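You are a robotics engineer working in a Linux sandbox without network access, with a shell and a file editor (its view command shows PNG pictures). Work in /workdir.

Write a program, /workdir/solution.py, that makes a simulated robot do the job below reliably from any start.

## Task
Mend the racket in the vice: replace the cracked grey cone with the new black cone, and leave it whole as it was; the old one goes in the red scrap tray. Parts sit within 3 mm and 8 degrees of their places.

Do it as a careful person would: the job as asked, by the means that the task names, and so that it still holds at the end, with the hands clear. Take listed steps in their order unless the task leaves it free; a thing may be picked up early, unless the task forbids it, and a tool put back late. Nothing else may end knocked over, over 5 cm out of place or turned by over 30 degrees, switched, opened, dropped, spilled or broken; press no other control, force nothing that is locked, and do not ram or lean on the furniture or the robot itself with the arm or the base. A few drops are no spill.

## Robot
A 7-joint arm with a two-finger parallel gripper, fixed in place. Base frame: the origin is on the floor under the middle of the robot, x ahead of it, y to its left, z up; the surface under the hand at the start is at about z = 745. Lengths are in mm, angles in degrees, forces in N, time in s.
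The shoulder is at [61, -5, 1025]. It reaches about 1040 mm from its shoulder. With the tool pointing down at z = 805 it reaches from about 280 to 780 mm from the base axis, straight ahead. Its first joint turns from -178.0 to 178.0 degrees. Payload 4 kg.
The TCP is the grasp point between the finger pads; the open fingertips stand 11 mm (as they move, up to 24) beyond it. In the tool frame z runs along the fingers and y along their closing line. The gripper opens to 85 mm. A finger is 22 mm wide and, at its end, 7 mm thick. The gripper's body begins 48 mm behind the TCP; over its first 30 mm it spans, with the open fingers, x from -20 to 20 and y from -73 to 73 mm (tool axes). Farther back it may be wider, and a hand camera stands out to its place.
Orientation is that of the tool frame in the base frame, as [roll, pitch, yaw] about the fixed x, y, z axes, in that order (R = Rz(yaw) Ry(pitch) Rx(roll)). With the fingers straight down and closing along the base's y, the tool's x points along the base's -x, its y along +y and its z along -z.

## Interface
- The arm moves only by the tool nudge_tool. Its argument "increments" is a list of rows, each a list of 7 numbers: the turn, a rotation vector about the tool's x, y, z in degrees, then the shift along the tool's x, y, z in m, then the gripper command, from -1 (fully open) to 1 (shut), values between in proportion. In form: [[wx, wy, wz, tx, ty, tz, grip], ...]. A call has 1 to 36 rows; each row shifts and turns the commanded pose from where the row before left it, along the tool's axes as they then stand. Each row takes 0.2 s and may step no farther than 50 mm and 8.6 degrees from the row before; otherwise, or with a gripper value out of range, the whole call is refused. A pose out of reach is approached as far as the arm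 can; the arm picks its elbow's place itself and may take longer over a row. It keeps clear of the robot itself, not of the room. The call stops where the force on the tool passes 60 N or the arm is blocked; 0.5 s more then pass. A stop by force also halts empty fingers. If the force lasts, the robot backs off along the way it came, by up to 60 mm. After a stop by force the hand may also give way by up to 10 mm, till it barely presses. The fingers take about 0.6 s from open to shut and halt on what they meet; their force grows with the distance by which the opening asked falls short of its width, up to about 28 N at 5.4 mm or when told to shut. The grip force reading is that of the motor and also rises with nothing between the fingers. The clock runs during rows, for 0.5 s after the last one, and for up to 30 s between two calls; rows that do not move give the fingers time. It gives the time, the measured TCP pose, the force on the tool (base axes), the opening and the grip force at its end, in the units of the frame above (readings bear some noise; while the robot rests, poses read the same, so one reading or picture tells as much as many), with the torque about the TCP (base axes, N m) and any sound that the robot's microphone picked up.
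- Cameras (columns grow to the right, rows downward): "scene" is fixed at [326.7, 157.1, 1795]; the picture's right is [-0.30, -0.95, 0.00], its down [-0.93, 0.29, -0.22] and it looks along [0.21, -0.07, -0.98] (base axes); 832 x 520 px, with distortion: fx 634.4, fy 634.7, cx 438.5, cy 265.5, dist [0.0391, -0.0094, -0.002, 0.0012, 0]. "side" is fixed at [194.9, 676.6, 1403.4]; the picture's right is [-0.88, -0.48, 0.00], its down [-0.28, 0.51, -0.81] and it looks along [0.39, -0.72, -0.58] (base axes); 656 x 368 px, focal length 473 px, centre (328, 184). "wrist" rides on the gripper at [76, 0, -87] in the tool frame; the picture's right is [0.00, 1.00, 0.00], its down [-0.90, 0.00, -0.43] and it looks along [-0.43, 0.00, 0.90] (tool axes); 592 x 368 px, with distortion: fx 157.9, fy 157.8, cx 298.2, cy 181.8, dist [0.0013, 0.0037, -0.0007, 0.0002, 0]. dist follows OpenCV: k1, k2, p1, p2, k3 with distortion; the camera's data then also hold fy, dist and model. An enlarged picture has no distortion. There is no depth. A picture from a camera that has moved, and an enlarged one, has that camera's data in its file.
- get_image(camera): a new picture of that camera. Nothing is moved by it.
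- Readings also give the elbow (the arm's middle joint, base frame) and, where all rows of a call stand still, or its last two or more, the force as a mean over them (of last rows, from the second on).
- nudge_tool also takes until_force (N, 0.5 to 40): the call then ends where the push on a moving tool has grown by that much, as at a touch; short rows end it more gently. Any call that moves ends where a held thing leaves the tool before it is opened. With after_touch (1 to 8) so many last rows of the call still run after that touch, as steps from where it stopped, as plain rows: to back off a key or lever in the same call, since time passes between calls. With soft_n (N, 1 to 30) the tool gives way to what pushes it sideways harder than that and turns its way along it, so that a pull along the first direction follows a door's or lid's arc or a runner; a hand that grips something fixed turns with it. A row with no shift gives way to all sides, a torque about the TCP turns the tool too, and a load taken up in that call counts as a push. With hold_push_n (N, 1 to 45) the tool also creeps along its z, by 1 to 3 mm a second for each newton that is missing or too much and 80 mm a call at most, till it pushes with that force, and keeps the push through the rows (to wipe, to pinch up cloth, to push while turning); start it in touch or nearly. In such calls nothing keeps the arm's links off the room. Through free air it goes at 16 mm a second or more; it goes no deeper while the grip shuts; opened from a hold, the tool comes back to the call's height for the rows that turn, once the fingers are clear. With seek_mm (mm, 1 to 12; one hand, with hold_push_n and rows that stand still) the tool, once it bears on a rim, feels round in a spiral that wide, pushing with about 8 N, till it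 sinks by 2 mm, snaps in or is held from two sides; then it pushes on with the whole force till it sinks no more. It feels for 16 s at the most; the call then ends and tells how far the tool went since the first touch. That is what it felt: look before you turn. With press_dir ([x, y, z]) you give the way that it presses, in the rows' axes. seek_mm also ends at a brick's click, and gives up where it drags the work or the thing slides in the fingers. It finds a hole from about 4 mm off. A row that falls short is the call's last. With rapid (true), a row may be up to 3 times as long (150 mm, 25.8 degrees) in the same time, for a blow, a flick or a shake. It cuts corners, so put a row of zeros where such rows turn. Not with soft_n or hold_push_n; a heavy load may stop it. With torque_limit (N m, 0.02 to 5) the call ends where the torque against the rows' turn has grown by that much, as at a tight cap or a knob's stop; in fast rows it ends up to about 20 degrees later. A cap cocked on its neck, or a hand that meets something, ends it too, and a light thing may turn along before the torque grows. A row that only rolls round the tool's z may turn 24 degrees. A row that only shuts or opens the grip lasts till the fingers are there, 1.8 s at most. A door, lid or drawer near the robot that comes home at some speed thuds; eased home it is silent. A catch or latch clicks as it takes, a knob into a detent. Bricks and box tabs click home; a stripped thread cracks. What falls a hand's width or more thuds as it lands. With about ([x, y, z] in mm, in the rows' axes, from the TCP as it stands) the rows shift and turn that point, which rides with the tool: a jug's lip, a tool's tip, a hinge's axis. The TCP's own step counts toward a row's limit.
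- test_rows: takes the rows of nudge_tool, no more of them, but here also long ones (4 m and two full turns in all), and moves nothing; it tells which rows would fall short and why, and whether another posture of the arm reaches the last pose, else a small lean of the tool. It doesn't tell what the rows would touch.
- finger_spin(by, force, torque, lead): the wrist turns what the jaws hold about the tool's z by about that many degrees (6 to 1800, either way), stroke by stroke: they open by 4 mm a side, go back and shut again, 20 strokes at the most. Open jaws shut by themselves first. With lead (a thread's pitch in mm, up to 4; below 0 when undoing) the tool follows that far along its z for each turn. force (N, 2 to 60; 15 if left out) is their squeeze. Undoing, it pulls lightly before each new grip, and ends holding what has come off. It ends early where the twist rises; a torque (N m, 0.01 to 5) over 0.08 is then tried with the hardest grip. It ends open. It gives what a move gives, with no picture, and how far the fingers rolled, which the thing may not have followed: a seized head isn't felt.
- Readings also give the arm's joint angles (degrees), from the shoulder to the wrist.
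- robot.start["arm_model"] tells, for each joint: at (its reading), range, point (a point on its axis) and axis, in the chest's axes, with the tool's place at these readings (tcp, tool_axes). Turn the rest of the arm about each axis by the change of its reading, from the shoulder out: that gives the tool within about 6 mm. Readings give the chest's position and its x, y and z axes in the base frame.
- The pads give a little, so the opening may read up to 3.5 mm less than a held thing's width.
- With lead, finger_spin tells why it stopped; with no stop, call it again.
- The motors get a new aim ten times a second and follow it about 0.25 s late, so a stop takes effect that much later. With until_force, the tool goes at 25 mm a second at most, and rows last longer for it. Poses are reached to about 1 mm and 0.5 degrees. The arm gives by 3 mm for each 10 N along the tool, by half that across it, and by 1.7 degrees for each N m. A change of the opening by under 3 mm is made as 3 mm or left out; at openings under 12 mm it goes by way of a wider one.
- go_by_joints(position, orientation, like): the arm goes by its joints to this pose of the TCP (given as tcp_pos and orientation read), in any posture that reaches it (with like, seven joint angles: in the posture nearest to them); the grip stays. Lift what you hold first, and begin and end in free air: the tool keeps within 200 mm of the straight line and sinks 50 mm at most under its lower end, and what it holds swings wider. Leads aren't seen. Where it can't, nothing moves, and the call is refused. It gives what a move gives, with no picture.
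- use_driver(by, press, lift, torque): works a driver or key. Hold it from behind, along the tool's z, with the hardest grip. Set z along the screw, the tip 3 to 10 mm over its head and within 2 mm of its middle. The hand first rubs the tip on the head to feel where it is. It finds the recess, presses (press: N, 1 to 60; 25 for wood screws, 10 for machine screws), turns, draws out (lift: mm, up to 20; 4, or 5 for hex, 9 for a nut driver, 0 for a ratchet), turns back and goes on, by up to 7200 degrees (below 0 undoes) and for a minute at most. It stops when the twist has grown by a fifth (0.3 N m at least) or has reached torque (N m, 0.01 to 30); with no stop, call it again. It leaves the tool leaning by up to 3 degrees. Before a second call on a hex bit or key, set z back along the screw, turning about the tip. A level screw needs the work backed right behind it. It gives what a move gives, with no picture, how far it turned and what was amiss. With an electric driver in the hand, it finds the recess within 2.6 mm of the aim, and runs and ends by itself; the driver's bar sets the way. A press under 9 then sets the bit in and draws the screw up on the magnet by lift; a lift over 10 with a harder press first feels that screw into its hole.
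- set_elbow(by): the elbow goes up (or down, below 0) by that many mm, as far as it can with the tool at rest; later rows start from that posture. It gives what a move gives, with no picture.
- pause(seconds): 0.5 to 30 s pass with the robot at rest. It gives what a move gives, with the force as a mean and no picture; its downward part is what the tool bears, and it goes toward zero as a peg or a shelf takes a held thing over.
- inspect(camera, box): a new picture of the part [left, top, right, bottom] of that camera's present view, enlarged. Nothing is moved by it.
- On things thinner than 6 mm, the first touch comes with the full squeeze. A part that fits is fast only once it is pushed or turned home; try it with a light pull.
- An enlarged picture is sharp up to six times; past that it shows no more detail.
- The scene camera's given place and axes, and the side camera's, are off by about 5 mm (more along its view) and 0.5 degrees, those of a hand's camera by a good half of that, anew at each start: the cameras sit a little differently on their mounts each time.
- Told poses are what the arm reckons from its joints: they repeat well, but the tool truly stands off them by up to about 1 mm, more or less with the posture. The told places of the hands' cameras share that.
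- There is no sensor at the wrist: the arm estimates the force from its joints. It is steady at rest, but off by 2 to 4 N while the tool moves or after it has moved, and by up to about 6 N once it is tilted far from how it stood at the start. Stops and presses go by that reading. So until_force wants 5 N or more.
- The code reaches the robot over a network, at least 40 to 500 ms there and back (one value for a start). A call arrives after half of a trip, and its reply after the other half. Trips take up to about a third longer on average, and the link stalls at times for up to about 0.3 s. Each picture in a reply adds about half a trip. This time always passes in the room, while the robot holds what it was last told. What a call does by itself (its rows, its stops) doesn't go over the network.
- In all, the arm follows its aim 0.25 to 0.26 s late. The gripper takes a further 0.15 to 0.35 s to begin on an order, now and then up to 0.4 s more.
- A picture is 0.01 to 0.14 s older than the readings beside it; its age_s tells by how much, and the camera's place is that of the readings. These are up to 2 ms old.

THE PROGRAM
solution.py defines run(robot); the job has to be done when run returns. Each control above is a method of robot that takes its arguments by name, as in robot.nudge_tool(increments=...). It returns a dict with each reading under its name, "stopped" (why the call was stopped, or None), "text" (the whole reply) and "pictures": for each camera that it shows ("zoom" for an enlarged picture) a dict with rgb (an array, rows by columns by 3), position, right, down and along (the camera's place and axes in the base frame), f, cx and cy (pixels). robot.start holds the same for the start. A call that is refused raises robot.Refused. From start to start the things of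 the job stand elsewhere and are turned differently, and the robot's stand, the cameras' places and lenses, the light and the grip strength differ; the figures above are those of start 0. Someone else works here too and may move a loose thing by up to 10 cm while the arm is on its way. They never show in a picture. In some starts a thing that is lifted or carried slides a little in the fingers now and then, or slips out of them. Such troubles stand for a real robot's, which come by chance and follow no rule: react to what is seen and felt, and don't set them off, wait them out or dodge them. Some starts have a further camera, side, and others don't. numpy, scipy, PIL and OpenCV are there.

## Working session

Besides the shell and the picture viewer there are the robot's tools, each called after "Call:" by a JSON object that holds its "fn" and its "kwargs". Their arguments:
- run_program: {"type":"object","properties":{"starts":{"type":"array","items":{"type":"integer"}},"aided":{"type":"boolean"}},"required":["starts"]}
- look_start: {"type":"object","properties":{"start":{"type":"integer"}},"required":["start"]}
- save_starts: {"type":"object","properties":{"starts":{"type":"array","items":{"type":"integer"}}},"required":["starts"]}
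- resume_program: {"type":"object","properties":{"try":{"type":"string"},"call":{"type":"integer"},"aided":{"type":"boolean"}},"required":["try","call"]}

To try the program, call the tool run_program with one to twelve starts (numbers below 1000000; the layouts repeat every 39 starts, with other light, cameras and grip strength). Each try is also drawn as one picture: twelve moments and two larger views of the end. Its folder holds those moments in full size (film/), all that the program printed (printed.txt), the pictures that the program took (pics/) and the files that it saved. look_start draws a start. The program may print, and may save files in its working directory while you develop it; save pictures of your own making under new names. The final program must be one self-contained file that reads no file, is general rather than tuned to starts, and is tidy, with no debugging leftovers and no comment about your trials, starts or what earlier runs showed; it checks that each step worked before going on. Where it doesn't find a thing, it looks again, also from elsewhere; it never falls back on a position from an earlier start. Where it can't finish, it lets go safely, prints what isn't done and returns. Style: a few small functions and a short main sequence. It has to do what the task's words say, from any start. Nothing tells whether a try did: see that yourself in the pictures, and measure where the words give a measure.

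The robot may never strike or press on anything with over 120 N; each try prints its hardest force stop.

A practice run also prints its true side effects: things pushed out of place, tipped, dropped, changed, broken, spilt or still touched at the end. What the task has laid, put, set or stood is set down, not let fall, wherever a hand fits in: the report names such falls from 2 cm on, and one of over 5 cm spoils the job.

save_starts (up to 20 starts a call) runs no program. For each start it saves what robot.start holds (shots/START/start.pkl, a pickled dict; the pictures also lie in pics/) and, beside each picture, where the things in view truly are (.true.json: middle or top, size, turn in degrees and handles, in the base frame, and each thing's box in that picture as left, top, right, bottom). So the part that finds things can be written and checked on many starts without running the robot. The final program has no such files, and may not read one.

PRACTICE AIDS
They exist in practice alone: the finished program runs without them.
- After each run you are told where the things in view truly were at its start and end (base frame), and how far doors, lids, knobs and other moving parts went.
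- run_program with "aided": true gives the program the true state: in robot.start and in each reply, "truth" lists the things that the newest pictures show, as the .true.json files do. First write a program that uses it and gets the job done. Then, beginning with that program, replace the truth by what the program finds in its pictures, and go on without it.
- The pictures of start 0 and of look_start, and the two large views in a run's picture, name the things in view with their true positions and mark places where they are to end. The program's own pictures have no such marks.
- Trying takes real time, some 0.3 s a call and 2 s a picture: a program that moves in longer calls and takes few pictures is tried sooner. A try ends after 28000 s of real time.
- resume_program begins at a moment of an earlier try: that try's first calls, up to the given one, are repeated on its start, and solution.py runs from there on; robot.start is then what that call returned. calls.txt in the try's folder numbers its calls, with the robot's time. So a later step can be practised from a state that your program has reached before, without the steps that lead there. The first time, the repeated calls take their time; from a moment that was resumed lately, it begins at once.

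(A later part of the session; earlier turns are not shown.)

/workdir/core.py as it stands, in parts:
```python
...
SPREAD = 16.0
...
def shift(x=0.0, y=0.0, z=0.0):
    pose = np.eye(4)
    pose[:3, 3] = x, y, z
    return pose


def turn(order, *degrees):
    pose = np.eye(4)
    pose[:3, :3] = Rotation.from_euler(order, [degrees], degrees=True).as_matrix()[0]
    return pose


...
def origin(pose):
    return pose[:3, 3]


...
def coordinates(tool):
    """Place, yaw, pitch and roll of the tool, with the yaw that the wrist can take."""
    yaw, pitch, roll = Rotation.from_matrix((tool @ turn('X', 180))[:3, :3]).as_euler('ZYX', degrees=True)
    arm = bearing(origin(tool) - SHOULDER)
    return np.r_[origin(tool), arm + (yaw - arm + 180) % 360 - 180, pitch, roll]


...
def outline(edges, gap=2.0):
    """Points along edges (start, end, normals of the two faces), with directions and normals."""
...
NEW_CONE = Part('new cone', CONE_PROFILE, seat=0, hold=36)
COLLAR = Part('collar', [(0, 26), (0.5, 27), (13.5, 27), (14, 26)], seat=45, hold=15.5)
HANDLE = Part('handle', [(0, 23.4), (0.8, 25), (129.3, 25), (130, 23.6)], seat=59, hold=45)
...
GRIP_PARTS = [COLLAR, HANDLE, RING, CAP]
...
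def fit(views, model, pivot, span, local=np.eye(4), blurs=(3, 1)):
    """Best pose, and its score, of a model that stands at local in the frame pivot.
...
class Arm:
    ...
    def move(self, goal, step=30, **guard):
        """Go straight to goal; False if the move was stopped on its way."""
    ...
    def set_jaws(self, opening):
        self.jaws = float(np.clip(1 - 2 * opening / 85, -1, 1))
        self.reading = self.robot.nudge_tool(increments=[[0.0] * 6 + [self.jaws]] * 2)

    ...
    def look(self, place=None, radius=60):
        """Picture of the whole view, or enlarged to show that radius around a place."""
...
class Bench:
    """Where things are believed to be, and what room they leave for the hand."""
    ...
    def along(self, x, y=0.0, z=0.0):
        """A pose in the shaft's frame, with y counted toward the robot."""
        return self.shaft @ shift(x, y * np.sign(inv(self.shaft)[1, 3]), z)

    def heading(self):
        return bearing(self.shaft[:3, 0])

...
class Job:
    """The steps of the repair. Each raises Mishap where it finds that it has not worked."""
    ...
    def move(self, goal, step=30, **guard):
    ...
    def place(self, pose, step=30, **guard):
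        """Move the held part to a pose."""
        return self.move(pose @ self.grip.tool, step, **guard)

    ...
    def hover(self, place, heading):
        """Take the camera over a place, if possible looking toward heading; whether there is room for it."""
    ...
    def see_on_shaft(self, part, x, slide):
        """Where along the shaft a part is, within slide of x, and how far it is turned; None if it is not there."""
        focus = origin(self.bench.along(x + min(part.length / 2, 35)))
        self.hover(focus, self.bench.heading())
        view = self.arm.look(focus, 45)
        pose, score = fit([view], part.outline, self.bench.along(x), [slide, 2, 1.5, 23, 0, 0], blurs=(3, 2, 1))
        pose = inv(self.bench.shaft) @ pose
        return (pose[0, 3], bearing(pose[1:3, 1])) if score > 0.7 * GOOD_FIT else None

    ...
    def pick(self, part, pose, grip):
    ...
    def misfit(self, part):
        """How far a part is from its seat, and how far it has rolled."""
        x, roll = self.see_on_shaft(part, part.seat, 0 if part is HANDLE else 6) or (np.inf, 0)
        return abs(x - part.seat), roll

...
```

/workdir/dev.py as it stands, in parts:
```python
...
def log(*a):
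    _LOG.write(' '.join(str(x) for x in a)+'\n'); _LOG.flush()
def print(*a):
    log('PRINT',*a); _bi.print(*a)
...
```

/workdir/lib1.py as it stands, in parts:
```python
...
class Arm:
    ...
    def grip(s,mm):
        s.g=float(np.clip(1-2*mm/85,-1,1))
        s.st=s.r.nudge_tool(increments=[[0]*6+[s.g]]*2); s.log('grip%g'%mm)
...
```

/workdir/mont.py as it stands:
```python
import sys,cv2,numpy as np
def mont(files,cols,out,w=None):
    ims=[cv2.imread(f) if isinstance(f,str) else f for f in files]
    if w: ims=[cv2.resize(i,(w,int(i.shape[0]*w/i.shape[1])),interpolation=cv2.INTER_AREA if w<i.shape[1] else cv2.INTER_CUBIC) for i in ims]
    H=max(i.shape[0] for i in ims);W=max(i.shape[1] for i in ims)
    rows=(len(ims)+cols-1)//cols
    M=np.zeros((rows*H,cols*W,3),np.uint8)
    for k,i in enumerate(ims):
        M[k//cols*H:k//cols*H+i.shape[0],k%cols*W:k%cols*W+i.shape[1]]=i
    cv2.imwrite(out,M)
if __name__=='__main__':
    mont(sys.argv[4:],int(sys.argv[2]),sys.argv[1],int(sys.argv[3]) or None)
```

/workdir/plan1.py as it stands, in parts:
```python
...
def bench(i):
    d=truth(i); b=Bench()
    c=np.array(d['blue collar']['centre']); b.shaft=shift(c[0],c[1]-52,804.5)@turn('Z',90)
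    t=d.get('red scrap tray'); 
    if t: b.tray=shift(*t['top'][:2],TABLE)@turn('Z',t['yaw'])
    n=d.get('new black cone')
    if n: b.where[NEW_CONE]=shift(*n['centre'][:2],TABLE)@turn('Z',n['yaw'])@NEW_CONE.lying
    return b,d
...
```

```bash
cd /workdir; cat > t11.py <<'E'
import re,sys
L=open(sys.argv[1]+'/log.txt').read().split('\n'); last=''
for i,l in enumerate(L):
    if 'mv slide_home' in l and L[i+1].startswith('  jaws'):
        c=[float(x) for x in re.search(r'c=\[(.*?)\]',l).group(1).split()]
        e=[float(x) for x in re.search(r'e=\[(.*?)\]',l).group(1).split()]
        F=eval(re.search(r'F=(\[.*?\])',l).group(1)); F2=eval(re.search(r'F=(\[.*?\])',L[i+1]).group(1))
        last='x%+.1f z%.1f yaw%.1f p%.1f r%.1f e%s F%s dF%s'%(c[0]%50-46,c[2],c[3],c[4],c[5],e,F,[round(a-b,1) for a,b in zip(F,F2)])
    if 'misfit' in l and last: print(last,l[8:]); last=''
E
python3 t11.py runs/031_start25; python3 t11.py runs/031_start28; grep -n -B12 "would not go home" runs/031_start28/log.txt | cut -c1-200 | head -40
```

```text
x+0.7 z819.5 yaw-89.8 p15.2 r-0.0 e[0.8, 7.6, 6.4] F[-4.0, 12.8, 10.2] dF[-4.1, 10.2, 10.9] e_on_shaft<misfit<misfit   [646.8 -40.5 804.3] h=90.0 p=0.0 score=0.47 d=[-0.5  0.4 -0. ]
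x+0.7 z818.0 yaw-89.6 p15.4 r0.0 e[0.8, 7.2, 6.3] F[-4.3, 11.4, 7.4] dF[-3.2, 8.8, 6.3] e_on_shaft<misfit<misfit   [647.1   4.5 804.9] h=90.0 p=0.0 score=0.43 d=[-0.5  0.1  0.6]
x+0.6 z819.7 yaw-89.7 p18.3 r0.3 e[0.7, 7.1, 6.4] F[-2.5, 10.8, 7.7] dF[-2.8, 8.7, 7.8] e_on_shaft<misfit<misfit   [646.9  19.  805.4] h=90.0 p=0.0 score=0.42 d=[0.  0.3 1.1]
x+0.8 z818.9 yaw-89.6 p15.0 r0.2 e[1.0, 6.2, 7.2] F[-2.9, 5.6, 9.7] dF[-3.1, 4.6, 9.1] e_on_shaft<misfit<misfit   [647.1  19.  804.7] h=90.0 p=0.0 score=0.32 d=[0.  0.1 0.4]
x+0.6 z818.2 yaw-89.8 p15.1 r0.2 e[1.0, 7.2, 6.5] F[-2.7, 7.7, 9.1] dF[-2.0, 6.6, 7.5] e_on_shaft<misfit<misfit   [646.9  19.  804.9] h=90.0 p=0.0 score=0.36 d=[0.  0.3 0.7]
x+0.4 z818.1 yaw-89.6 p15.0 r0.4 e[1.1, 6.9, 6.4] F[-2.9, 8.9, 7.3] dF[-2.3, 7.2, 8.2] e_on_shaft<misfit<misfit   [647.1  19.  805.6] h=90.0 p=0.0 score=0.34 d=[0.  0.2 1.4]
x+0.5 z817.8 yaw-89.5 p15.1 r0.3 e[1.4, 7.2, 6.1] F[-1.0, 7.4, 9.0] dF[-1.8, 6.3, 7.4] e_on_shaft<misfit<misfit   [647.  19. 805.] h=90.0 p=0.0 score=0.31 d=[0.  0.2 0.7]
x+0.5 z818.0 yaw-89.8 p15.1 r0.3 e[1.6, 6.3, 6.3] F[-1.1, 9.4, 7.2] dF[-1.1, 6.5, 7.1] e_on_shaft<misfit<misfit   [646.8  19.  804.3] h=90.0 p=0.0 score=0.35 d=[0.  0.4 0.1]
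x+0.5 z818.4 yaw-89.7 p15.3 r0.3 e[1.8, 4.4, 6.7] F[-2.0, 6.4, 9.0] dF[-1.8, 5.1, 8.6] e_on_shaft<misfit<misfit   [646.9  19.  805.3] h=90.0 p=0.0 score=0.40 d=[0.  0.3 1. ]
x+0.5 z818.4 yaw-89.5 p15.1 r0.4 e[1.8, 6.7, 6.7] F[-1.1, 9.7, 9.6] dF[-0.6, 8.3, 9.7] e_on_shaft<misfit<misfit   [646.8  19.  804.8] h=90.0 p=0.0 score=0.35 d=[0.  0.4 0.5]
x+0.5 z820.4 yaw-89.6 p15.0 r0.5 e[2.0, 6.7, 7.5] F[-0.5, 8.8, 8.8] dF[-0.2, 7.0, 8.1] e_on_shaft<misfit<misfit   [646.8 148.9 804.1] h=90.0 p=0.0 score=0.31 d=[-0.3  0.3 -0.2]
x+0.5 z817.8 yaw-89.4 p15.5 r0.5 e[1.9, 6.6, 5.5] F[0.7, 7.7, 7.2] dF[-0.6, 7.5, 6.7] e_on_shaft<misfit<misfit   [647.  149.1 804. ] h=90.0 p=0.0 score=0.31 d=[-0.2  0.1 -0.3]
x+0.4 z817.7 yaw-89.6 p15.4 r0.5 e[1.8, 6.3, 5.4] F[1.5, 8.0, 5.3] dF[1.3, 7.5, 4.8] e_on_shaft<misfit<misfit   [647.3 149.  804.5] h=90.0 p=0.0 score=0.32 d=[-0.3 -0.2  0.2]
x-0.1 z817.0 yaw-89.7 p15.4 r0.5 e[1.3, 7.6, 4.7] F[1.3, 8.1, 7.5] dF[1.0, 7.5, 6.3] e_on_shaft<misfit<misfit   [646.9 149.4 803.7] h=90.0 p=0.0 score=0.32 d=[ 0.1  0.3 -0.6]
x+0.3 z818.7 yaw-89.6 p15.3 r0.4 e[1.5, 7.4, 6.4] F[-0.6, 6.2, 9.0] dF[0.5, 6.4, 8.5] e_on_shaft<misfit<misfit   [646.8 149.3 803.8] h=90.0 p=0.0 score=0.31 d=[ 0.   0.3 -0.5]
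x+0.2 z818.0 yaw-89.8 p15.4 r0.4 e[1.1, 7.8, 5.7] F[-0.6, 7.4, 7.2] dF[-0.1, 7.5, 7.3] e_on_shaft<misfit<misfit   [646.8 149.4 803.7] h=90.0 p=0.0 score=0.29 d=[ 0.2  0.4 -0.6]
x+0.4 z818.9 yaw-89.6 p15.4 r0.4 e[1.0, 7.5, 6.6] F[-1.0, 9.5, 9.2] dF[-0.6, 7.7, 9.1] e_on_shaft<misfit<misfit   [647.  148.7 804.6] h=90.0 p=0.0 score=0.31 d=[-0.6  0.2  0.3]
x+0.4 z818.2 yaw-89.7 p15.3 r0.2 e[0.6, 7.0, 5.9] F[-1.3, 7.9, 8.1] dF[-1.8, 6.7, 7.5] e_on_shaft<misfit<misfit   [647.1 148.6 805. ] h=90.0 p=0.0 score=0.31 d=[-0.7  0.1  0.7]
x+0.3 z818.4 yaw-89.6 p15.3 r0.3 e[0.1, 6.4, 6.1] F[-3.1, 6.0, 8.5] dF[-2.4, 5.8, 7.8] e_on_shaft<misfit<misfit   [646.9 159.3 805.8] h=90.0 p=0.0 score=0.44 d=[-0.2  0.2  1.5]
x+0.2 z818.6 yaw-89.5 p16.1 r0.0 e[1.4, 7.9, 5.8] F[-0.6, 16.7, 11.2] dF[-2.3, 12.0, 10.0] e_on_shaft<misfit<misfit   [595.7 -39.9 802.9] h=90.1 p=0.0 score=0.50 d=[-0.2  0.2  0. ]
x+0.4 z817.6 yaw-89.6 p15.4 r0.1 e[1.6, 6.9, 7.3] F[-4.5, 11.1, 11.7] dF[-3.9, 8.9, 10.8] e_on_shaft<misfit<misfit   [595.6 -39.7 802.6] h=90.1 p=0.0 score=0.48 d=[-0.   0.3 -0.3]
x+0.1 z817.0 yaw-89.5 p15.3 r0.2 e[1.1, 7.9, 6.7] F[-1.1, 11.9, 11.6] dF[-1.7, 9.0, 9.6] e_on_shaft<misfit<misfit   [595.7 -39.8 802.4] h=90.1 p=0.0 score=0.49 d=[-0.1  0.2 -0.4]
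x+0.1 z817.1 yaw-89.7 p15.2 r0.2 e[1.0, 7.6, 6.8] F[-3.7, 10.3, 15.3] dF[-2.7, 8.8, 11.6] e_on_shaft<misfit<misfit   [595.7 -39.6 802.5] h=90.1 p=0.0 score=0.47 d=[ 0.2  0.2 -0.3]
x+0.1 z814.4 yaw-89.5 p14.6 r0.0 e[0.9, 8.6, 6.1] F[-1.7, 16.1, 10.1] dF[-0.4, 12.1, 7.7] e_on_shaft<misfit<misfit   [596.2   5.3 803.4] h=90.1 p=0.0 score=0.39 d=[-0.  -0.4  0.6]
x+0.2 z821.0 yaw-89.5 p15.6 r0.3 e[1.1, 7.5, 6.3] F[-1.0, 16.1, 11.3] dF[-0.2, 11.5, 10.6] e_on_shaft<misfit<misfit   [595.9  19.3 802.6] h=90.1 p=0.0 score=0.37 d=[ 0.  -0.1 -0.3]
x+0.3 z817.2 yaw-89.7 p15.2 r0.3 e[1.0, 4.2, 6.9] F[-3.8, 10.1, 14.3] dF[-3.5, 6.5, 11.7] e_on_shaft<misfit<misfit   [596.1  19.3 803.7] h=90.1 p=0.0 score=0.40 d=[-0.  -0.2  0.8]
x+0.3 z817.5 yaw-89.8 p15.2 r0.4 e[0.8, 7.0, 7.2] F[-1.5, 11.3, 11.3] dF[-1.3, 9.3, 10.2] e_on_shaft<misfit<misfit   [596.   19.3 803.6] h=90.1 p=0.0 score=0.42 d=[-0.  -0.2  0.7]
x+0.1 z816.9 yaw-89.7 p15.1 r0.3 e[0.5, 7.2, 6.6] F[-1.8, 10.3, 12.8] dF[-1.5, 9.1, 10.5] e_on_shaft<misfit<misfit   [596.   19.3 803.9] h=90.1 p=0.0 score=0.40 d=[-0.  -0.2  1. ]
x+0.0 z817.0 yaw-89.6 p15.1 r0.4 e[0.2, 7.5, 6.7] F[-3.1, 11.5, 13.5] dF[-2.1, 7.9, 11.4] e_on_shaft<misfit<misfit   [596.   19.3 803. ] h=90.1 p=0.0 score=0.42 d=[ 0.  -0.2  0.1]
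x+0.3 z816.2 yaw-89.7 p15.1 r0.2 e[0.5, 7.8, 5.9] F[-2.9, 12.6, 14.6] dF[-2.0, 9.7, 11.6] e_on_shaft<misfit<misfit   [595.7  19.3 803.3] h=90.1 p=0.0 score=0.40 d=[-0.   0.1  0.5]
x+0.1 z818.9 yaw-89.5 p15.5 r0.2 e[0.4, 7.0, 6.9] F[-4.4, 11.9, 15.9] dF[-4.2, 6.7, 13.1] e_on_shaft<misfit<misfit   [595.6 148.8 803.8] h=90.1 p=0.0 score=0.27 d=[-0.8  0.1  1. ]
x+0.1 z816.4 yaw-89.4 p15.4 r0.2 e[0.6, 7.5, 5.6] F[-1.8, 9.5, 10.8] dF[-1.4, 5.9, 9.1] e_on_shaft<misfit<misfit   [595.5 148.5 804.3] h=90.1 p=0.0 score=0.31 d=[-1.1  0.1  1.5]
243-  fit see_on_shaft<misfit<misfit   [595.9  19.3 802.6] h=90.1 p=0.0 score=0.37 d=[ 0.  -0.1 -0.3]
244-  misfit handle 0.0 -6.0 lean 0.77
245-  look 040_see_on_shaft
246-  fit see_on_shaft<confirm<locate  [596.   30.6 803.2] h=90.1 p=0.0 score=0.37 d=[11.3 -0.2  0.3]
247-  jaws 41 -> 41.0 gf=0.0 F=[-0.2, 2.2, 1.2]
248-  mv travel<descend<pick          t=393 c=[596.7  68.5 863.4 -90.1  15.    0. ] e=[ 1.  -1.   1.1] F=[-1.1, 2.2, 2.2] op=41.3 j6,7=[59.6, -71.6]  
249-  mv descend<pick<mount           t=397 c=[596.3  67.1 818.4 -90.1  15.    0. ] e=[ 0.6 -2.4  1.1] F=[-0.5, 2.3, 0.6] op=41.3 j6,7=[54.0, -68.9]  
250-  jaws 0 -> 25.4 gf=39.8 F=[-1.2, 2.7, 2.7]
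251-  mv slide_home<mount<square      t=400 c=[596.1  67.1 818.3 -90.   15.1   0.4] e=[1.  0.9 8. ] F=[-3.0, 5.5, 13.8] op=25.4 j6,7=[53.4, -68.6]  
252-  mv slide_home<mount<square      t=403 c=[596.1  66.8 818.3 -89.7  15.7   0.3] e=[ 0.9 16.6  8. ] F=[-2.5, 23.6, 13.8] op=25.4 j6,7=[53.7, -67.7]  
253-  mv slide_home<mount<square      t=404 c=[596.1  66.6 818.2 -89.7  15.9   0.3] e=[ 0.9 20.4  7.9] F=[-1.7, 27.2, 13.4] op=25.4 j6,7=[53.8, -67.4]  
254-  mv slide_home<mount<square      t=405 c=[596.2  66.4 818.2 -89.6  16.2   0.3] e=[ 1.  24.2  7.9] F=[-1.3, 32.0, 13.1] op=25.4 j6,7=[53.9, -67.1]  
255:PRINT square: the handle would not go home
```

```bash
cd /workdir; grep -n "look\|misfit " runs/031_start28/log.txt | sed -n 30,75p | tr '\n' ' ' | cut -c1-2500; echo; cat off4.py | head -40
```

```text
151:  look 028_see_on_shaft 162:  look 029_see_on_shaft 163:  fit see_on_shaft<misfit<misfit   [595.6 -39.7 802.6] h=90.1 p=0.0 score=0.48 d=[-0.   0.3 -0.3] 164:  misfit new cone 0.0 -5.7 lean 1.06 165:  look 030_see_on_shaft 176:  look 031_see_on_shaft 177:  fit see_on_shaft<misfit<misfit   [595.7 -39.8 802.4] h=90.1 p=0.0 score=0.49 d=[-0.1  0.2 -0.4] 178:  misfit new cone 0.1 -5.7 lean 0.92 179:  look 032_see_on_shaft 190:  look 033_see_on_shaft 191:  fit see_on_shaft<misfit<misfit   [595.7 -39.6 802.5] h=90.1 p=0.0 score=0.47 d=[ 0.2  0.2 -0.3] 192:  misfit new cone 0.2 -3.3 lean 0.77 195:  look 034_see_part 206:  look 035_measure_grip 216:  look 036_see_on_shaft 217:  fit see_on_shaft<misfit<misfit   [596.2   5.3 803.4] h=90.1 p=0.0 score=0.39 d=[-0.  -0.4  0.6] 218:  misfit collar 0.0 -3.4 lean 0.77 221:  look 037_see_part 232:  look 038_measure_grip 242:  look 039_see_on_shaft 243:  fit see_on_shaft<misfit<misfit   [595.9  19.3 802.6] h=90.1 p=0.0 score=0.37 d=[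 0.  -0.1 -0.3] 244:  misfit handle 0.0 -6.0 lean 0.77 245:  look 040_see_on_shaft 259:  look 041_see_on_shaft 260:  fit see_on_shaft<misfit<misfit   [596.2  19.3 803.2] h=90.1 p=0.0 score=0.37 d=[-0.  -0.4  0.3] 261:  misfit handle 0.0 -6.5 lean 0.62 263:  look 042_see_on_shaft 274:  look 043_see_on_shaft 275:  fit see_on_shaft<misfit<misfit   [596.1  19.3 803.7] h=90.1 p=0.0 score=0.40 d=[-0.  -0.2  0.8] 276:  misfit handle 0.0 -6.3 lean 0.46 277:  look 044_see_on_shaft 288:  look 045_see_on_shaft 289:  fit see_on_shaft<misfit<misfit   [596.   19.3 803.6] h=90.1 p=0.0 score=0.42 d=[-0.  -0.2  0.7] 290:  misfit handle 0.0 -6.2 lean 0.30 291:  look 046_see_on_shaft 302:  look 047_see_on_shaft 303:  fit see_on_shaft<misfit<misfit   [596.   19.3 803.9] h=90.1 p=0.0 score=0.40 d=[-0.  -0.2  1. ] 304:  misfit handle 0.0 -6.3 lean 0.15 305:  look 048_see_on_shaft 316:  look 049_see_on_shaft 317:  fit see_on_shaft<misfit<misfit   [596.   19.3 803. ] h=90.1 p=0.0 score=0.42 d=[ 0.  -0.2  0.1] 318:  misfit handle 0.0 -6.1 lean 0.00 319:  look 050_see_on_shaft 330:  look 051_see_on_shaft 331:  fit see_on_shaft<misfit<misfit   [595.7  19.3 803.3] h=90.1 p=0.0 score=0.40 d=[-0.   0.1  0.5] 332:  misfit handle 0.0 -2.3 lean 0.00 

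from core import *
import pickle,glob,time
from mont import mont
np.set_printoptions(precision=1,suppress=True,linewidth=200)
PARTS={p.name:p for p in [OLD_CONE,NEW_CONE]+GRIP_PARTS}
def load(f):
    f=glob.glob(f+'*.pkl')[0]
    s=pickle.load(open(f,'rb')); s['pic']['rgb']=cv2.imread(f[:-4]+'.png')[...,::-1]
    v=View(s['pic'],s['err']); b=Bench(); b.shaft,b.tray=s['shaft'],s['tray']; b.where={PARTS[k]:m for k,m in s['where'].items()}
    return v,b,s
def draw(v,items=()):
    im=v.rgb[...,::-1].copy(); im[v.open==0]=im[v.open==0]*.5+np.array([100,0,0]); im=im.astype(np.uint8)
    for model,m,c in items:
        for p in v.project(model[0],m): cv2.circle(im,(int(p.real),int(p.imag)),0,c,-1)
    return im
if __name__=='__main__':
    ims=[]
    v,b,s=load('runs/011_start89/023'); v.hide(b.things(OLD_CONE)); ims.append(draw(v,[(OLD_CONE.outline,b.where[OLD_CONE],(0,255,0))]))
    for d in ('011_start91','010_start43'):
        L=open(f'runs/{d}/log.txt').read().split('== ')[3]; print('\n'.join(l[:120] for l in L.split('\n') if ' mv ' not in l))
    for f in ('runs/011_start91/008','runs/011_start91/009','runs/011_start91/010','runs/010_start43/008','runs/010_start43/009'):
        v,b,s=load(f); v.hide(b.things(NEW_CONE)); ims.append(draw(v))
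    mont(ims,2,'v/m.png',592)
```

```bash
cd /workdir; python3 mont.py v/m.png 2 592 runs/031_start28/029*.png runs/031_start28/036*.png runs/031_start28/043*.png runs/031_start28/051*.png $(ls runs/031_start25/*see_on_shaft.png | tail -4)
```

```text
(no output)
```

View /workdir/v/m.png

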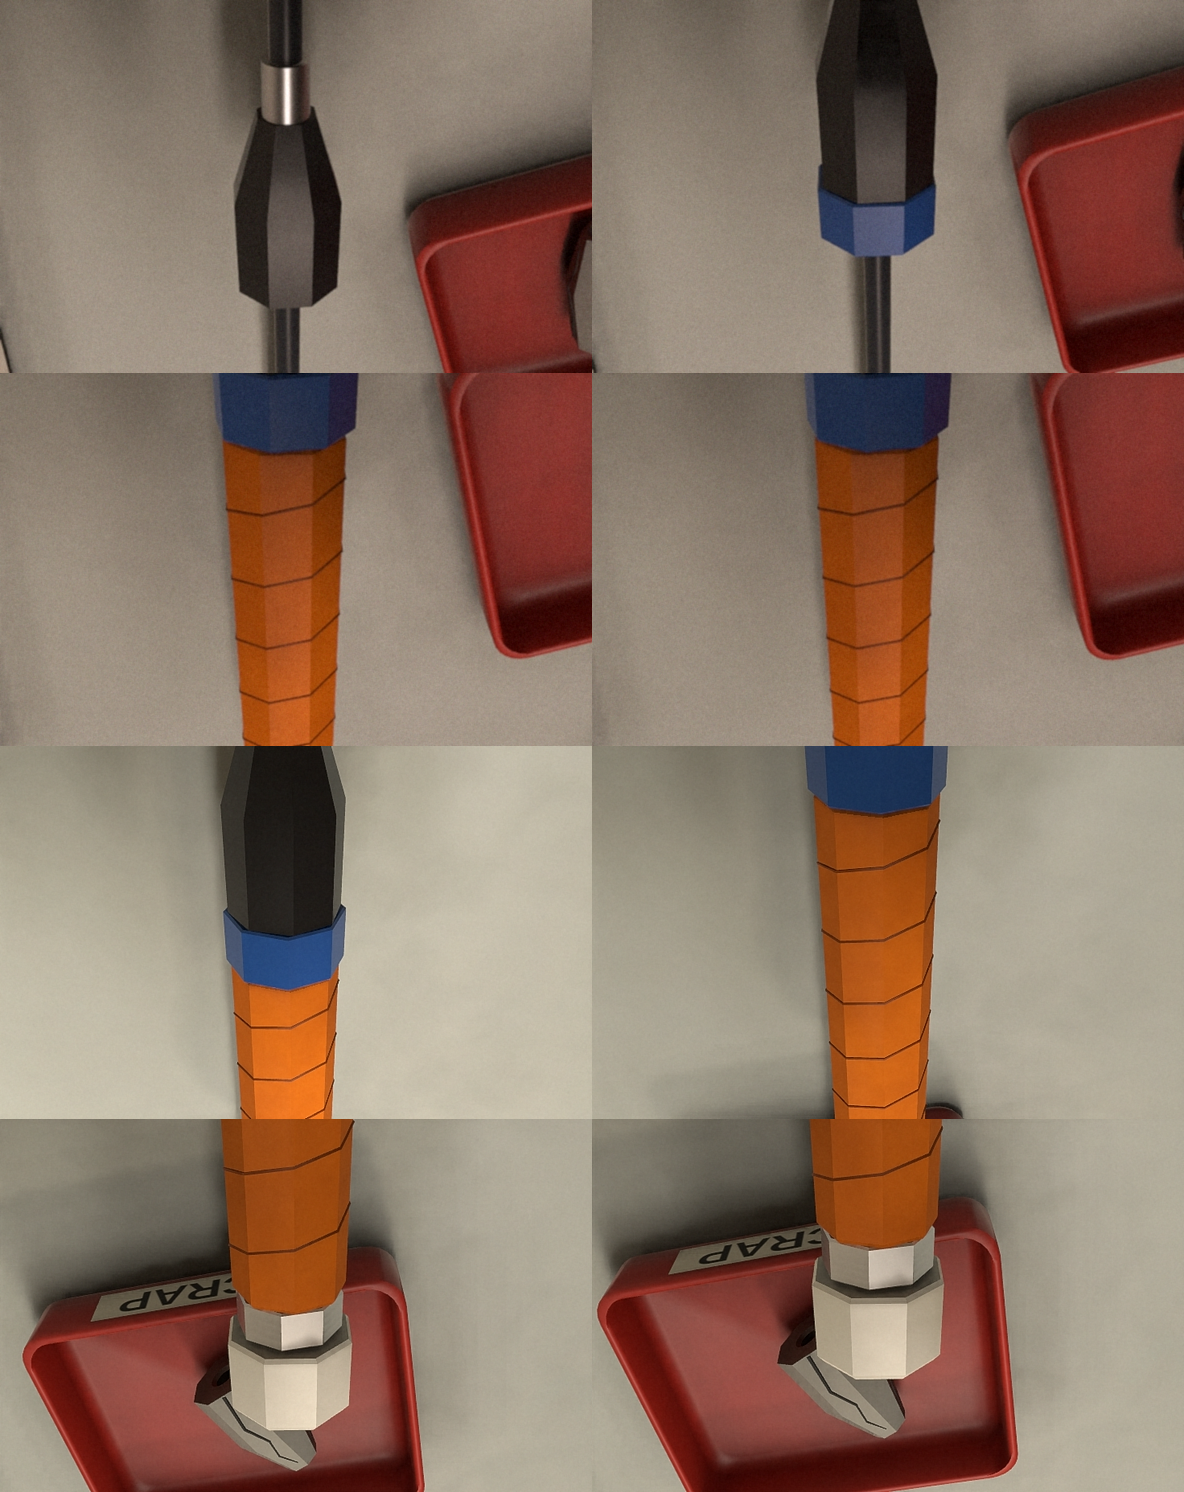

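```bash
cd /workdir; python3 - <<'E'
s=open('core.py').read()
old=s[s.index("        focus = origin(self.bench.along(x + min(part.length / 2, 35)))"):s.index("        pose = inv(self.bench.shaft) @ pose\n")]
new='''        rear = part.outline[:, part.outline[0, :, 0] >= part.length - 45]
        focus = origin(self.bench.along(x + rear[0, :, 0].mean()))
        self.hover(focus, self.bench.heading())
        view = self.arm.look(focus, 45)
        pose, score = fit([view], rear, self.bench.along(x), [slide, 2, 1.5, 23, 0, 0], blurs=(3, 2, 1))
'''
s=s.replace(old,new)
s=s.replace("self.see_on_shaft(part, part.seat, 0 if part is HANDLE else 6)","self.see_on_shaft(part, part.seat, 6)")
open('core.py','w').write(s)
E
cat > devx.py <<'E'

def lat(job): 
    b=job.bench; return (inv(b.shaft)@job.arm.tool)[1,3]*np.sign(inv(b.shaft)[1,3])
def set_down(job,part,y,depth=5):
    b=job.bench; z=(inv(b.shaft)@job.line)[2,3]
    job.place(b.along(part.seat+14,y,z),6); job.place(b.along(part.seat,y,z),3); a=lat(job)
    job.place(b.along(part.seat,y+0.2*depth,z-depth),2); c=lat(job); job.release()
    b.where[part]=b.along(part.seat); job.arm.robot.pause(seconds=8)
    g,r=job.misfit(part); _bi.print('[%.1f>%.1f>%.1f x%.1f r%.0f]'%(y,a,c,g,r),end=' ')
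def slide_home(self,line):
    part=self.held; self.line=line; b=self.bench; z=(inv(b.shaft)@line)[2,3]
    self.place(line @ shift(part.seat + 8), 6, until_force=25)
    self.place(line @ shift(part.seat - 6), 2, until_force=30)
    p=[]
    for y in (3,-3):
        self.place(b.along(part.seat+8+y,y,z),2); p.append(lat(self))
    _bi.print('\n'+part.name.split()[-1],'walls %.1f %.1f'%tuple(p),end=' ')
    set_down(self,part,-0.8)
    for y in (-0.3,0.2,0.7,1.2):
        self.pick(part,b.along(part.seat),part.grip); self.line=b.shaft; set_down(self,part,y)
Job.slide_home=slide_home
Job.square=lambda self,part:None
def release(self):
    if self.held: _orel(self)
_orel=Job.release; Job.release=release
def inspect(self):
    self.arm.robot.pause(seconds=30); _bi.print('\nEND',end=' ')
    for part in [NEW_CONE]+GRIP_PARTS: _bi.print('%.1f/%.0f'%self.misfit(part),end='; ')
Job.inspect=inspect
E
cat core.py dev.py devx.py > solution.py
```

```text
(no output)
```

Call:
{"fn": "run_program", "kwargs": {"starts": [25,28,34,89]}}

```text
start 25: the program ran to its end; ended at 918 s after 414 calls; force stops 0; side effects: none; picture: runs/032_start25/film.png
truly, at the start (base frame, mm): new black cone middle [418.0, -38.0, 758.0], turned 61.0 degrees; blue collar middle [646.0, 12.0, 804.0], turned -90.0 degrees; orange racket handle middle [646.0, 85.0, 804.0], turned 90.0 degrees; balance ring middle [646.0, 155.0, 804.0], turned -90.0 degrees; white butt cap middle [646.0, 171.0, 805.0], turned -90.0 degrees; cracked grey cone middle [646.0, -17.0, 804.0], turned -90.0 degrees; red scrap tray top [664.0, 220.0, 749.0], turned 11.0 degrees; red scrap tray middle [664.0, 220.0, 759.0], turned 11.0 degrees
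truly, at the end (base frame, mm): new black cone middle [646.0, -17.0, 804.0], turned 0.0 degrees; blue collar middle [646.0, 12.0, 804.0], turned 0.0 degrees; orange racket handle middle [646.0, 84.0, 804.0], turned -180.0 degrees; balance ring middle [646.0, 155.0, 804.0], turned 0.0 degrees; white butt cap middle [646.0, 171.0, 805.0], turned -1.0 degrees; cracked grey cone middle [656.0, 224.0, 761.0], turned -54.0 degrees; red scrap tray top [664.0, 220.0, 749.0], turned 11.0 degrees; red scrap tray middle [664.0, 220.0, 759.0], turned 11.0 degrees; handle leaflet middle [891.0, 120.0, 878.0], turned -88.0 degrees

cone walls 1.5 0.2 [-0.8>0.1>0.3 x0.5 r4] [-0.3>0.3>0.4 x0.4 r3] [0.2>0.4>0.3 x0.4 r-4] [0.7>0.6>0.6 x0.5 r-5] [1.2>0.5>0.8 x0.6 r-8] 
collar walls 1.4 0.1 [-0.8>0.2>0.3 x0.4 r8] [-0.3>0.2>0.4 x0.4 r12] [0.2>0.3>0.7 x0.2 r8] [0.7>0.5>0.8 x0.0 r7] [1.2>0.8>1.1 x0.4 r2] 
handle walls 1.0 0.1 [-0.8>-0.2>-0.1 x0.4 r5] [-0.3>0.0>0.3 x1.1 r15] [0.2>0.6>0.6 x1.2 r12] [0.7>0.8>0.9 x1.1 r11] [1.2>0.6>0.7 x1.3 r8] 
ring walls 1.2 -0.0 [-0.8>0.0>0.1 x0.4 r-9] [-0.3>-0.1>0.1 x0.1 r9] [0.2>0.1>0.3 x0.6 r-0] [0.7>0.4>0.3 x0.4 r0] [1.2>0.9>0.8 x0.1 r-7] 
END 0.7/-11; 0.1/-7; 0.8/7; 0.4/-13; 0.5/-1; The racket is mended.

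start 28: the program ran to its end; ended at 826 s after 405 calls; force stops 0; side effects: none; picture: runs/032_start28/film.png
truly, at the start (base frame, mm): new black cone middle [398.0, -100.0, 758.0], turned 78.0 degrees; blue collar middle [596.0, 12.0, 804.0], turned -90.0 degrees; orange racket handle middle [596.0, 85.0, 804.0], turned 90.0 degrees; balance ring middle [596.0, 155.0, 804.0], turned -90.0 degrees; white butt cap middle [596.0, 171.0, 805.0], turned -90.0 degrees; cracked grey cone middle [596.0, -17.0, 804.0], turned -90.0 degrees; red scrap tray top [487.0, 44.0, 749.0], turned -162.0 degrees; red scrap tray middle [487.0, 44.0, 759.0], turned -162.0 degrees; handle leaflet middle [794.0, -41.0, 878.0], turned -94.0 degrees
truly, at the end (base frame, mm): new black cone middle [596.0, -17.0, 804.0], turned 0.0 degrees; blue collar middle [596.0, 12.0, 804.0], turned -180.0 degrees; orange racket handle middle [596.0, 84.0, 804.0], turned -180.0 degrees; balance ring middle [596.0, 155.0, 804.0], turned 0.0 degrees; white butt cap middle [596.0, 171.0, 805.0], turned 0.0 degrees; cracked grey cone middle [489.0, 41.0, 761.0], turned 108.0 degrees; red scrap tray top [487.0, 44.0, 749.0], turned -162.0 degrees; red scrap tray middle [487.0, 44.0, 759.0], turned -162.0 degrees; handle leaflet middle [794.0, -41.0, 878.0], turned -94.0 degrees

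cone walls 1.0 -0.1 [-0.8>0.0>-0.2 x0.5 r4] [-0.3>-0.2>-0.1 x0.0 r4] [0.2>0.0>0.2 x0.2 r4] [0.7>0.7>0.5 x0.7 r-6] [1.2>0.7>0.4 x0.3 r-8] 
collar walls 1.1 -0.1 [-0.8>-0.1>0.3 x0.4 r6] [-0.3>-0.0>0.1 x0.3 r14] [0.2>-0.1>0.2 x0.4 r12] [0.7>0.8>0.8 x0.3 r10] [1.2>1.2>0.7 x0.6 r1] 
handle walls 1.0 0.1 [-0.8>0.0>0.0 x0.5 r8] [-0.3>0.0>0.2 x0.9 r12] [0.2>-0.1>0.0 x1.3 r10] [0.7>-0.1>0.3 x1.3 r9] [1.2>0.9>0.6 x0.4 r7] 
ring walls 0.9 -0.3 [-0.8>-0.2>-0.1 x0.5 r7] [-0.3>-0.2>-0.1 x0.2 r9] [0.2>0.1>0.1 x0.5 r5] [0.7>0.5>-0.2 x0.5 r4] [1.2>0.9>0.3 x0.0 r0] 
END 0.9/-15; 0.6/10; 1.2/6; 0.9/-0; 0.3/-1; The racket is mended.

start 34: the program ran to its end; ended at 789 s after 419 calls; force stops 0; side effects: none; picture: runs/032_start34/film.png
truly, at the start (base frame, mm): new black cone middle [487.0, -110.0, 758.0], turned 102.0 degrees; blue collar middle [596.0, 62.0, 804.0], turned -90.0 degrees; orange racket handle middle [596.0, 135.0, 804.0], turned 90.0 degrees; balance ring middle [596.0, 205.0, 804.0], turned -90.0 degrees; white butt cap middle [596.0, 221.0, 805.0], turned -90.0 degrees; cracked grey cone middle [596.0, 33.0, 804.0], turned -90.0 degrees; red scrap tray top [442.0, 49.0, 749.0], turned -143.0 degrees; red scrap tray middle [442.0, 49.0, 759.0], turned -143.0 degrees; handle leaflet middle [802.0, 38.0, 878.0], turned -94.0 degrees
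truly, at the end (base frame, mm): new black cone middle [596.0, 33.0, 804.0], turned -180.0 degrees; blue collar middle [596.0, 62.0, 804.0], turned 0.0 degrees; orange racket handle middle [596.0, 134.0, 804.0], turned 180.0 degrees; balance ring middle [596.0, 205.0, 804.0], turned 0.0 degrees; white butt cap middle [596.0, 221.0, 805.0], turned -2.0 degrees; cracked grey cone middle [444.0, 47.0, 761.0], turned 127.0 degrees; red scrap tray top [442.0, 49.0, 749.0], turned -143.0 degrees; red scrap tray middle [442.0, 49.0, 759.0], turned -143.0 degrees; handle leaflet middle [802.0, 38.0, 878.0], turned -94.0 degrees

cone walls 1.0 -0.1 [-0.8>0.0>0.3 x0.6 r6] [-0.3>-0.1>0.1 x0.3 r14] [0.2>0.3>0.3 x0.2 r9] [0.7>0.3>0.5 x0.3 r6] [1.2>0.9>0.9 x0.1 r-7] 
collar walls 1.2 -0.4 [-0.8>-0.2>0.0 x0.5 r6] [-0.3>0.0>0.0 x0.4 r11] [0.2>0.3>0.3 x0.3 r6] [0.7>0.7>0.7 x0.2 r-10] [1.2>1.1>0.6 x0.4 r-13] 
handle walls 1.0 -0.4 [-0.8>-0.1>-0.0 x0.5 r6] [-0.3>-0.0>-0.0 x1.1 r9] [0.2>0.3>0.3 x0.1 r9] [0.7>0.5>0.4 x0.2 r9] [1.2>1.1>0.8 x0.2 r5] 
ring walls 0.8 -0.4 [-0.8>-0.4>-0.3 x0.8 r10] [-0.3>-0.2>-0.2 x0.2 r7] [0.2>-0.2>-0.1 x0.4 r-2] [0.7>0.8>0.6 x0.2 r-6] [1.2>0.5>0.4 x0.2 r-7] 
END 1.1/-15; 0.5/-15; 0.2/2; 0.4/-13; 0.2/-0; The racket is mended.

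start 89: the program ran to its end; ended at 822 s after 410 calls; force stops 0; side effects: none; picture: runs/032_start89/film.png
truly, at the start (base frame, mm): new black cone middle [546.0, -43.0, 758.0], turned 57.0 degrees; blue collar middle [696.0, 12.0, 804.0], turned -90.0 degrees; orange racket handle middle [696.0, 84.0, 804.0], turned 90.0 degrees; balance ring middle [696.0, 154.0, 804.0], turned -90.0 degrees; white butt cap middle [696.0, 171.0, 805.0], turned -90.0 degrees; cracked grey cone middle [696.0, -17.0, 804.0], turned -90.0 degrees; red scrap tray top [678.0, 133.0, 749.0], turned 68.0 degrees; red scrap tray middle [678.0, 133.0, 759.0], turned 68.0 degrees
truly, at the end (base frame, mm): new black cone middle [696.0, -18.0, 804.0], turned 0.0 degrees; blue collar middle [696.0, 12.0, 804.0], turned -180.0 degrees; orange racket handle middle [696.0, 84.0, 804.0], turned -180.0 degrees; balance ring middle [696.0, 154.0, 804.0], turned 0.0 degrees; white butt cap middle [696.0, 171.0, 805.0], turned -180.0 degrees; cracked grey cone middle [663.0, 120.0, 761.0], turned 162.0 degrees; red scrap tray top [678.0, 133.0, 749.0], turned 68.0 degrees; red scrap tray middle [678.0, 133.0, 759.0], turned 68.0 degrees; handle leaflet middle [873.0, 125.0, 878.0], turned -87.0 degrees

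cone walls 0.6 -1.1 [-0.8>-0.9>-0.6 x0.3 r4] [-0.3>-0.2>-0.3 x0.1 r6] [0.2>-0.1>-0.5 x0.4 r7] [0.7>0.2>0.1 x0.7 r5] [1.2>0.4>0.2 x0.1 r-0] 
collar walls 0.3 -1.0 [-0.8>-1.0>-0.8 x0.6 r9] [-0.3>-0.9>-0.6 x0.6 r10] [0.2>-0.1>-0.2 x0.7 r8] [0.7>0.1>-0.0 x0.1 r9] [1.2>0.4>0.1 x0.7 r12] 
handle walls 0.1 -1.0 [-0.8>-0.9>-0.7 x2.1 r7] [-0.3>-0.7>-0.4 x1.7 r11] [0.2>-0.3>-0.1 x1.0 r12] [0.7>0.3>0.1 x1.1 r11] [1.2>0.4>0.2 x2.3 r7] 
ring walls 0.5 -0.9 [-0.8>-0.8>-0.5 x1.5 r-2] [-0.3>0.1>0.1 x0.9 r-7] [0.2>-0.1>-0.0 x0.6 r-6] [0.7>0.3>0.2 x0.9 r-7] [1.2>0.3>0.4 x0.1 r-5] 
END 1.4/-13; 0.5/14; 0.7/10; 0.7/-10; 0.5/1; The racket is mended.
```

```bash
cd /workdir; cat > devx.py <<'E'

def look_roll(job,part):
    job.bench.where[part]=job.bench.along(part.seat); job.arm.robot.pause(seconds=8)
    a=job.misfit(part)[1]; job.arm.robot.pause(seconds=15); _bi.print('%.0f>%.0f'%(a,job.misfit(part)[1]),end=' ')
def slide_home(self,line):
    part=self.held; b=self.bench; s=np.sign(inv(b.shaft)[1,3])
    self.place(line @ shift(part.seat + 8), 6, until_force=25)
    self.place(line @ shift(part.seat - 6), 2, until_force=30)
    self.place(line @ shift(part.seat + 1), 2)
    _bi.print('\n'+part.name.split()[-1],end=' ')
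    self.release(); look_roll(self,part)
    for a in (45,0,45):
        self.pick(part,b.along(part.seat),part.grip)
        for k in (1,2,3): self.place(b.along(part.seat+1)@turn('X',-s*a*k/3),5)
        log('JOINTS',self.arm.reading['joint angles'])
        self.arm.set_jaws(self.arm.opening+SPREAD); self.held=None; self.move(self.arm.aim@shift(z=-45),15)
        _bi.print('| %d:'%a,end=' '); look_roll(self,part)
Job.slide_home=slide_home
Job.square=lambda self,part:None
def release(self):
    if self.held: _orel(self)
_orel=Job.release; Job.release=release
def inspect(self):
    self.arm.robot.pause(seconds=30); _bi.print('\nEND',end=' ')
    for part in [NEW_CONE]+GRIP_PARTS: _bi.print('%.1f/%.0f'%self.misfit(part),end='; ')
Job.inspect=inspect
E
cat core.py dev.py devx.py > solution.py
python3 - <<'E'
from core import *
b=Bench(); b.shaft=shift(646,0,804.5)@turn('Z',90); s=np.sign(inv(b.shaft)[1,3])
t=b.along(45)@turn('X',-s*45)@COLLAR.grip.tool; print(s,t[:3,2],origin(t),coordinates(t))
E
```

```text
1.0 [ 0.6830127   0.25881905 -0.6830127 ] [636.60322708  54.43308522 813.89677292] [636.60322708  54.43308522 813.89677292 -79.27141688  10.54529059
  45.9929728 ]
```

Call:
{"fn": "run_program", "kwargs": {"starts": [25,28,89]}}

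```text
start 25: the program ran to its end; ended at 1032 s after 381 calls; force stops 0; side effects: none; picture: runs/033_start25/film.png
truly, at the start (base frame, mm): new black cone middle [418.0, -38.0, 758.0], turned 61.0 degrees; blue collar middle [646.0, 12.0, 804.0], turned -90.0 degrees; orange racket handle middle [646.0, 85.0, 804.0], turned 90.0 degrees; balance ring middle [646.0, 155.0, 804.0], turned -90.0 degrees; white butt cap middle [646.0, 171.0, 805.0], turned -90.0 degrees; cracked grey cone middle [646.0, -17.0, 804.0], turned -90.0 degrees; red scrap tray top [664.0, 220.0, 749.0], turned 11.0 degrees; red scrap tray middle [664.0, 220.0, 759.0], turned 11.0 degrees
truly, at the end (base frame, mm): new black cone middle [646.0, -17.0, 804.0], turned 0.0 degrees; blue collar middle [646.0, 12.0, 804.0], turned 0.0 degrees; orange racket handle middle [646.0, 84.0, 804.0], turned 0.0 degrees; balance ring middle [646.0, 155.0, 804.0], turned 0.0 degrees; white butt cap middle [646.0, 171.0, 805.0], turned -7.0 degrees; cracked grey cone middle [655.0, 225.0, 761.0], turned -54.0 degrees; red scrap tray top [664.0, 220.0, 749.0], turned 11.0 degrees; red scrap tray middle [664.0, 220.0, 759.0], turned 11.0 degrees; handle leaflet middle [891.0, 120.0, 878.0], turned -88.0 degrees

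cone 1>1 | 45: -2>-2 | 0: 5>5 | 45: -6>-6 
collar -3>-1 | 45: -10>-11 | 0: -12>-12 | 45: 17>17 
handle -3>-3 | 45: 4>7 | 0: 4>4 | 45: 4>0 
ring 0>0 | 45: 10>10 | 0: 13>13 | 45: 10>10 
END 0.7/-12; 0.5/16; 0.5/2; 0.8/14; 0.4/-0; The racket is mended.

start 28: the program ran to its end; ended at 961 s after 381 calls; force stops 0; side effects: none; picture: runs/033_start28/film.png
truly, at the start (base frame, mm): new black cone middle [398.0, -100.0, 758.0], turned 78.0 degrees; blue collar middle [596.0, 12.0, 804.0], turned -90.0 degrees; orange racket handle middle [596.0, 85.0, 804.0], turned 90.0 degrees; balance ring middle [596.0, 155.0, 804.0], turned -90.0 degrees; white butt cap middle [596.0, 171.0, 805.0], turned -90.0 degrees; cracked grey cone middle [596.0, -17.0, 804.0], turned -90.0 degrees; red scrap tray top [487.0, 44.0, 749.0], turned -162.0 degrees; red scrap tray middle [487.0, 44.0, 759.0], turned -162.0 degrees; handle leaflet middle [794.0, -41.0, 878.0], turned -94.0 degrees
truly, at the end (base frame, mm): new black cone middle [596.0, -17.0, 804.0], turned 0.0 degrees; blue collar middle [596.0, 12.0, 804.0], turned 0.0 degrees; orange racket handle middle [596.0, 84.0, 804.0], turned 0.0 degrees; balance ring middle [596.0, 155.0, 804.0], turned 1.0 degrees; white butt cap middle [596.0, 171.0, 805.0], turned -13.0 degrees; cracked grey cone middle [488.0, 42.0, 761.0], turned 108.0 degrees; red scrap tray top [487.0, 44.0, 749.0], turned -162.0 degrees; red scrap tray middle [487.0, 44.0, 759.0], turned -162.0 degrees; handle leaflet middle [794.0, -41.0, 878.0], turned -94.0 degrees

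cone 14>14 | 45: 15>15 | 0: 11>12 | 45: 14>14 
collar 16>16 | 45: 21>22 | 0: -10>-10 | 45: -13>-13 
handle 5>12 | 45: 7>6 | 0: 8>8 | 45: 6>6 
ring 7>8 | 45: 9>9 | 0: 12>11 | 45: 12>12 
END 0.4/15; 0.2/-14; 0.7/10; 0.5/14; 0.3/0; The racket is mended.

start 89: the program ran to its end; ended at 952 s after 381 calls; force stops 0; side effects: none; picture: runs/033_start89/film.png
truly, at the start (base frame, mm): new black cone middle [546.0, -43.0, 758.0], turned 57.0 degrees; blue collar middle [696.0, 12.0, 804.0], turned -90.0 degrees; orange racket handle middle [696.0, 84.0, 804.0], turned 90.0 degrees; balance ring middle [696.0, 154.0, 804.0], turned -90.0 degrees; white butt cap middle [696.0, 171.0, 805.0], turned -90.0 degrees; cracked grey cone middle [696.0, -17.0, 804.0], turned -90.0 degrees; red scrap tray top [678.0, 133.0, 749.0], turned 68.0 degrees; red scrap tray middle [678.0, 133.0, 759.0], turned 68.0 degrees
truly, at the end (base frame, mm): new black cone middle [696.0, -18.0, 804.0], turned 0.0 degrees; blue collar middle [696.0, 12.0, 804.0], turned 0.0 degrees; orange racket handle middle [696.0, 84.0, 804.0], turned 0.0 degrees; balance ring middle [696.0, 154.0, 804.0], turned 0.0 degrees; white butt cap middle [696.0, 171.0, 805.0], turned -179.0 degrees; cracked grey cone middle [664.0, 121.0, 761.0], turned 162.0 degrees; red scrap tray top [678.0, 133.0, 749.0], turned 68.0 degrees; red scrap tray middle [678.0, 133.0, 759.0], turned 68.0 degrees; handle leaflet middle [873.0, 125.0, 878.0], turned -87.0 degrees

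cone 5>5 | 45: -1>-1 | 0: -1>-1 | 45: -5>-6 
collar 11>11 | 45: 8>11 | 0: 8>8 | 45: 11>11 
handle -8>-10 | 45: -13>-13 | 0: -12>-11 | 45: -15>-15 
ring 10>11 | 45: 5>2 | 0: 1>1 | 45: -4>-8 
END 1.0/-14; 0.3/16; 1.1/-15; 1.2/-14; 0.8/-0; The racket is mended.
```

```bash
cd /workdir; cat > devx.py <<'E'

STY=dict(A=[(17,0,0),(8,.8,-6),(-8,.8,-6)],B=[(17,0,0),(8,0,-3.5),(-8,0,-3.5)],C=[(17,0,0),(-8,0,0),(-8,1.2,-6)],
         D=[(17,0,0),(-18,0,0),(-18,1,-4)],E=[(17,0,0),(-8,0,0),(-18,2,-11)])
def slide_home(self,line):
    part=self.held; b=self.bench
    self.place(line @ shift(part.seat + 8), 6, until_force=25)
    _bi.print('\n'+part.name.split()[-1],end=' ')
    for k,name in enumerate('ABCDEEDCBA'):
        if k: self.pick(part,b.along(part.seat),part.grip)
        for x,y,z in STY[name]: self.place(b.along(part.seat+x,y+0.3,z),2)
        self.release(); b.where[part]=b.along(part.seat); self.arm.robot.pause(seconds=8)
        _bi.print('%s%.0f'%(name,self.misfit(part)[1]),end=' ')
Job.slide_home=slide_home
Job.square=lambda self,part:None
def release(self):
    if self.held: _orel(self)
_orel=Job.release; Job.release=release
def inspect(self):
    self.arm.robot.pause(seconds=30); _bi.print('\nEND',end=' ')
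    for part in [NEW_CONE]+GRIP_PARTS: _bi.print('%.1f/%.0f'%self.misfit(part),end='; ')
Job.inspect=inspect
E
cat core.py dev.py devx.py > solution.py
```

```text
(no output)
```

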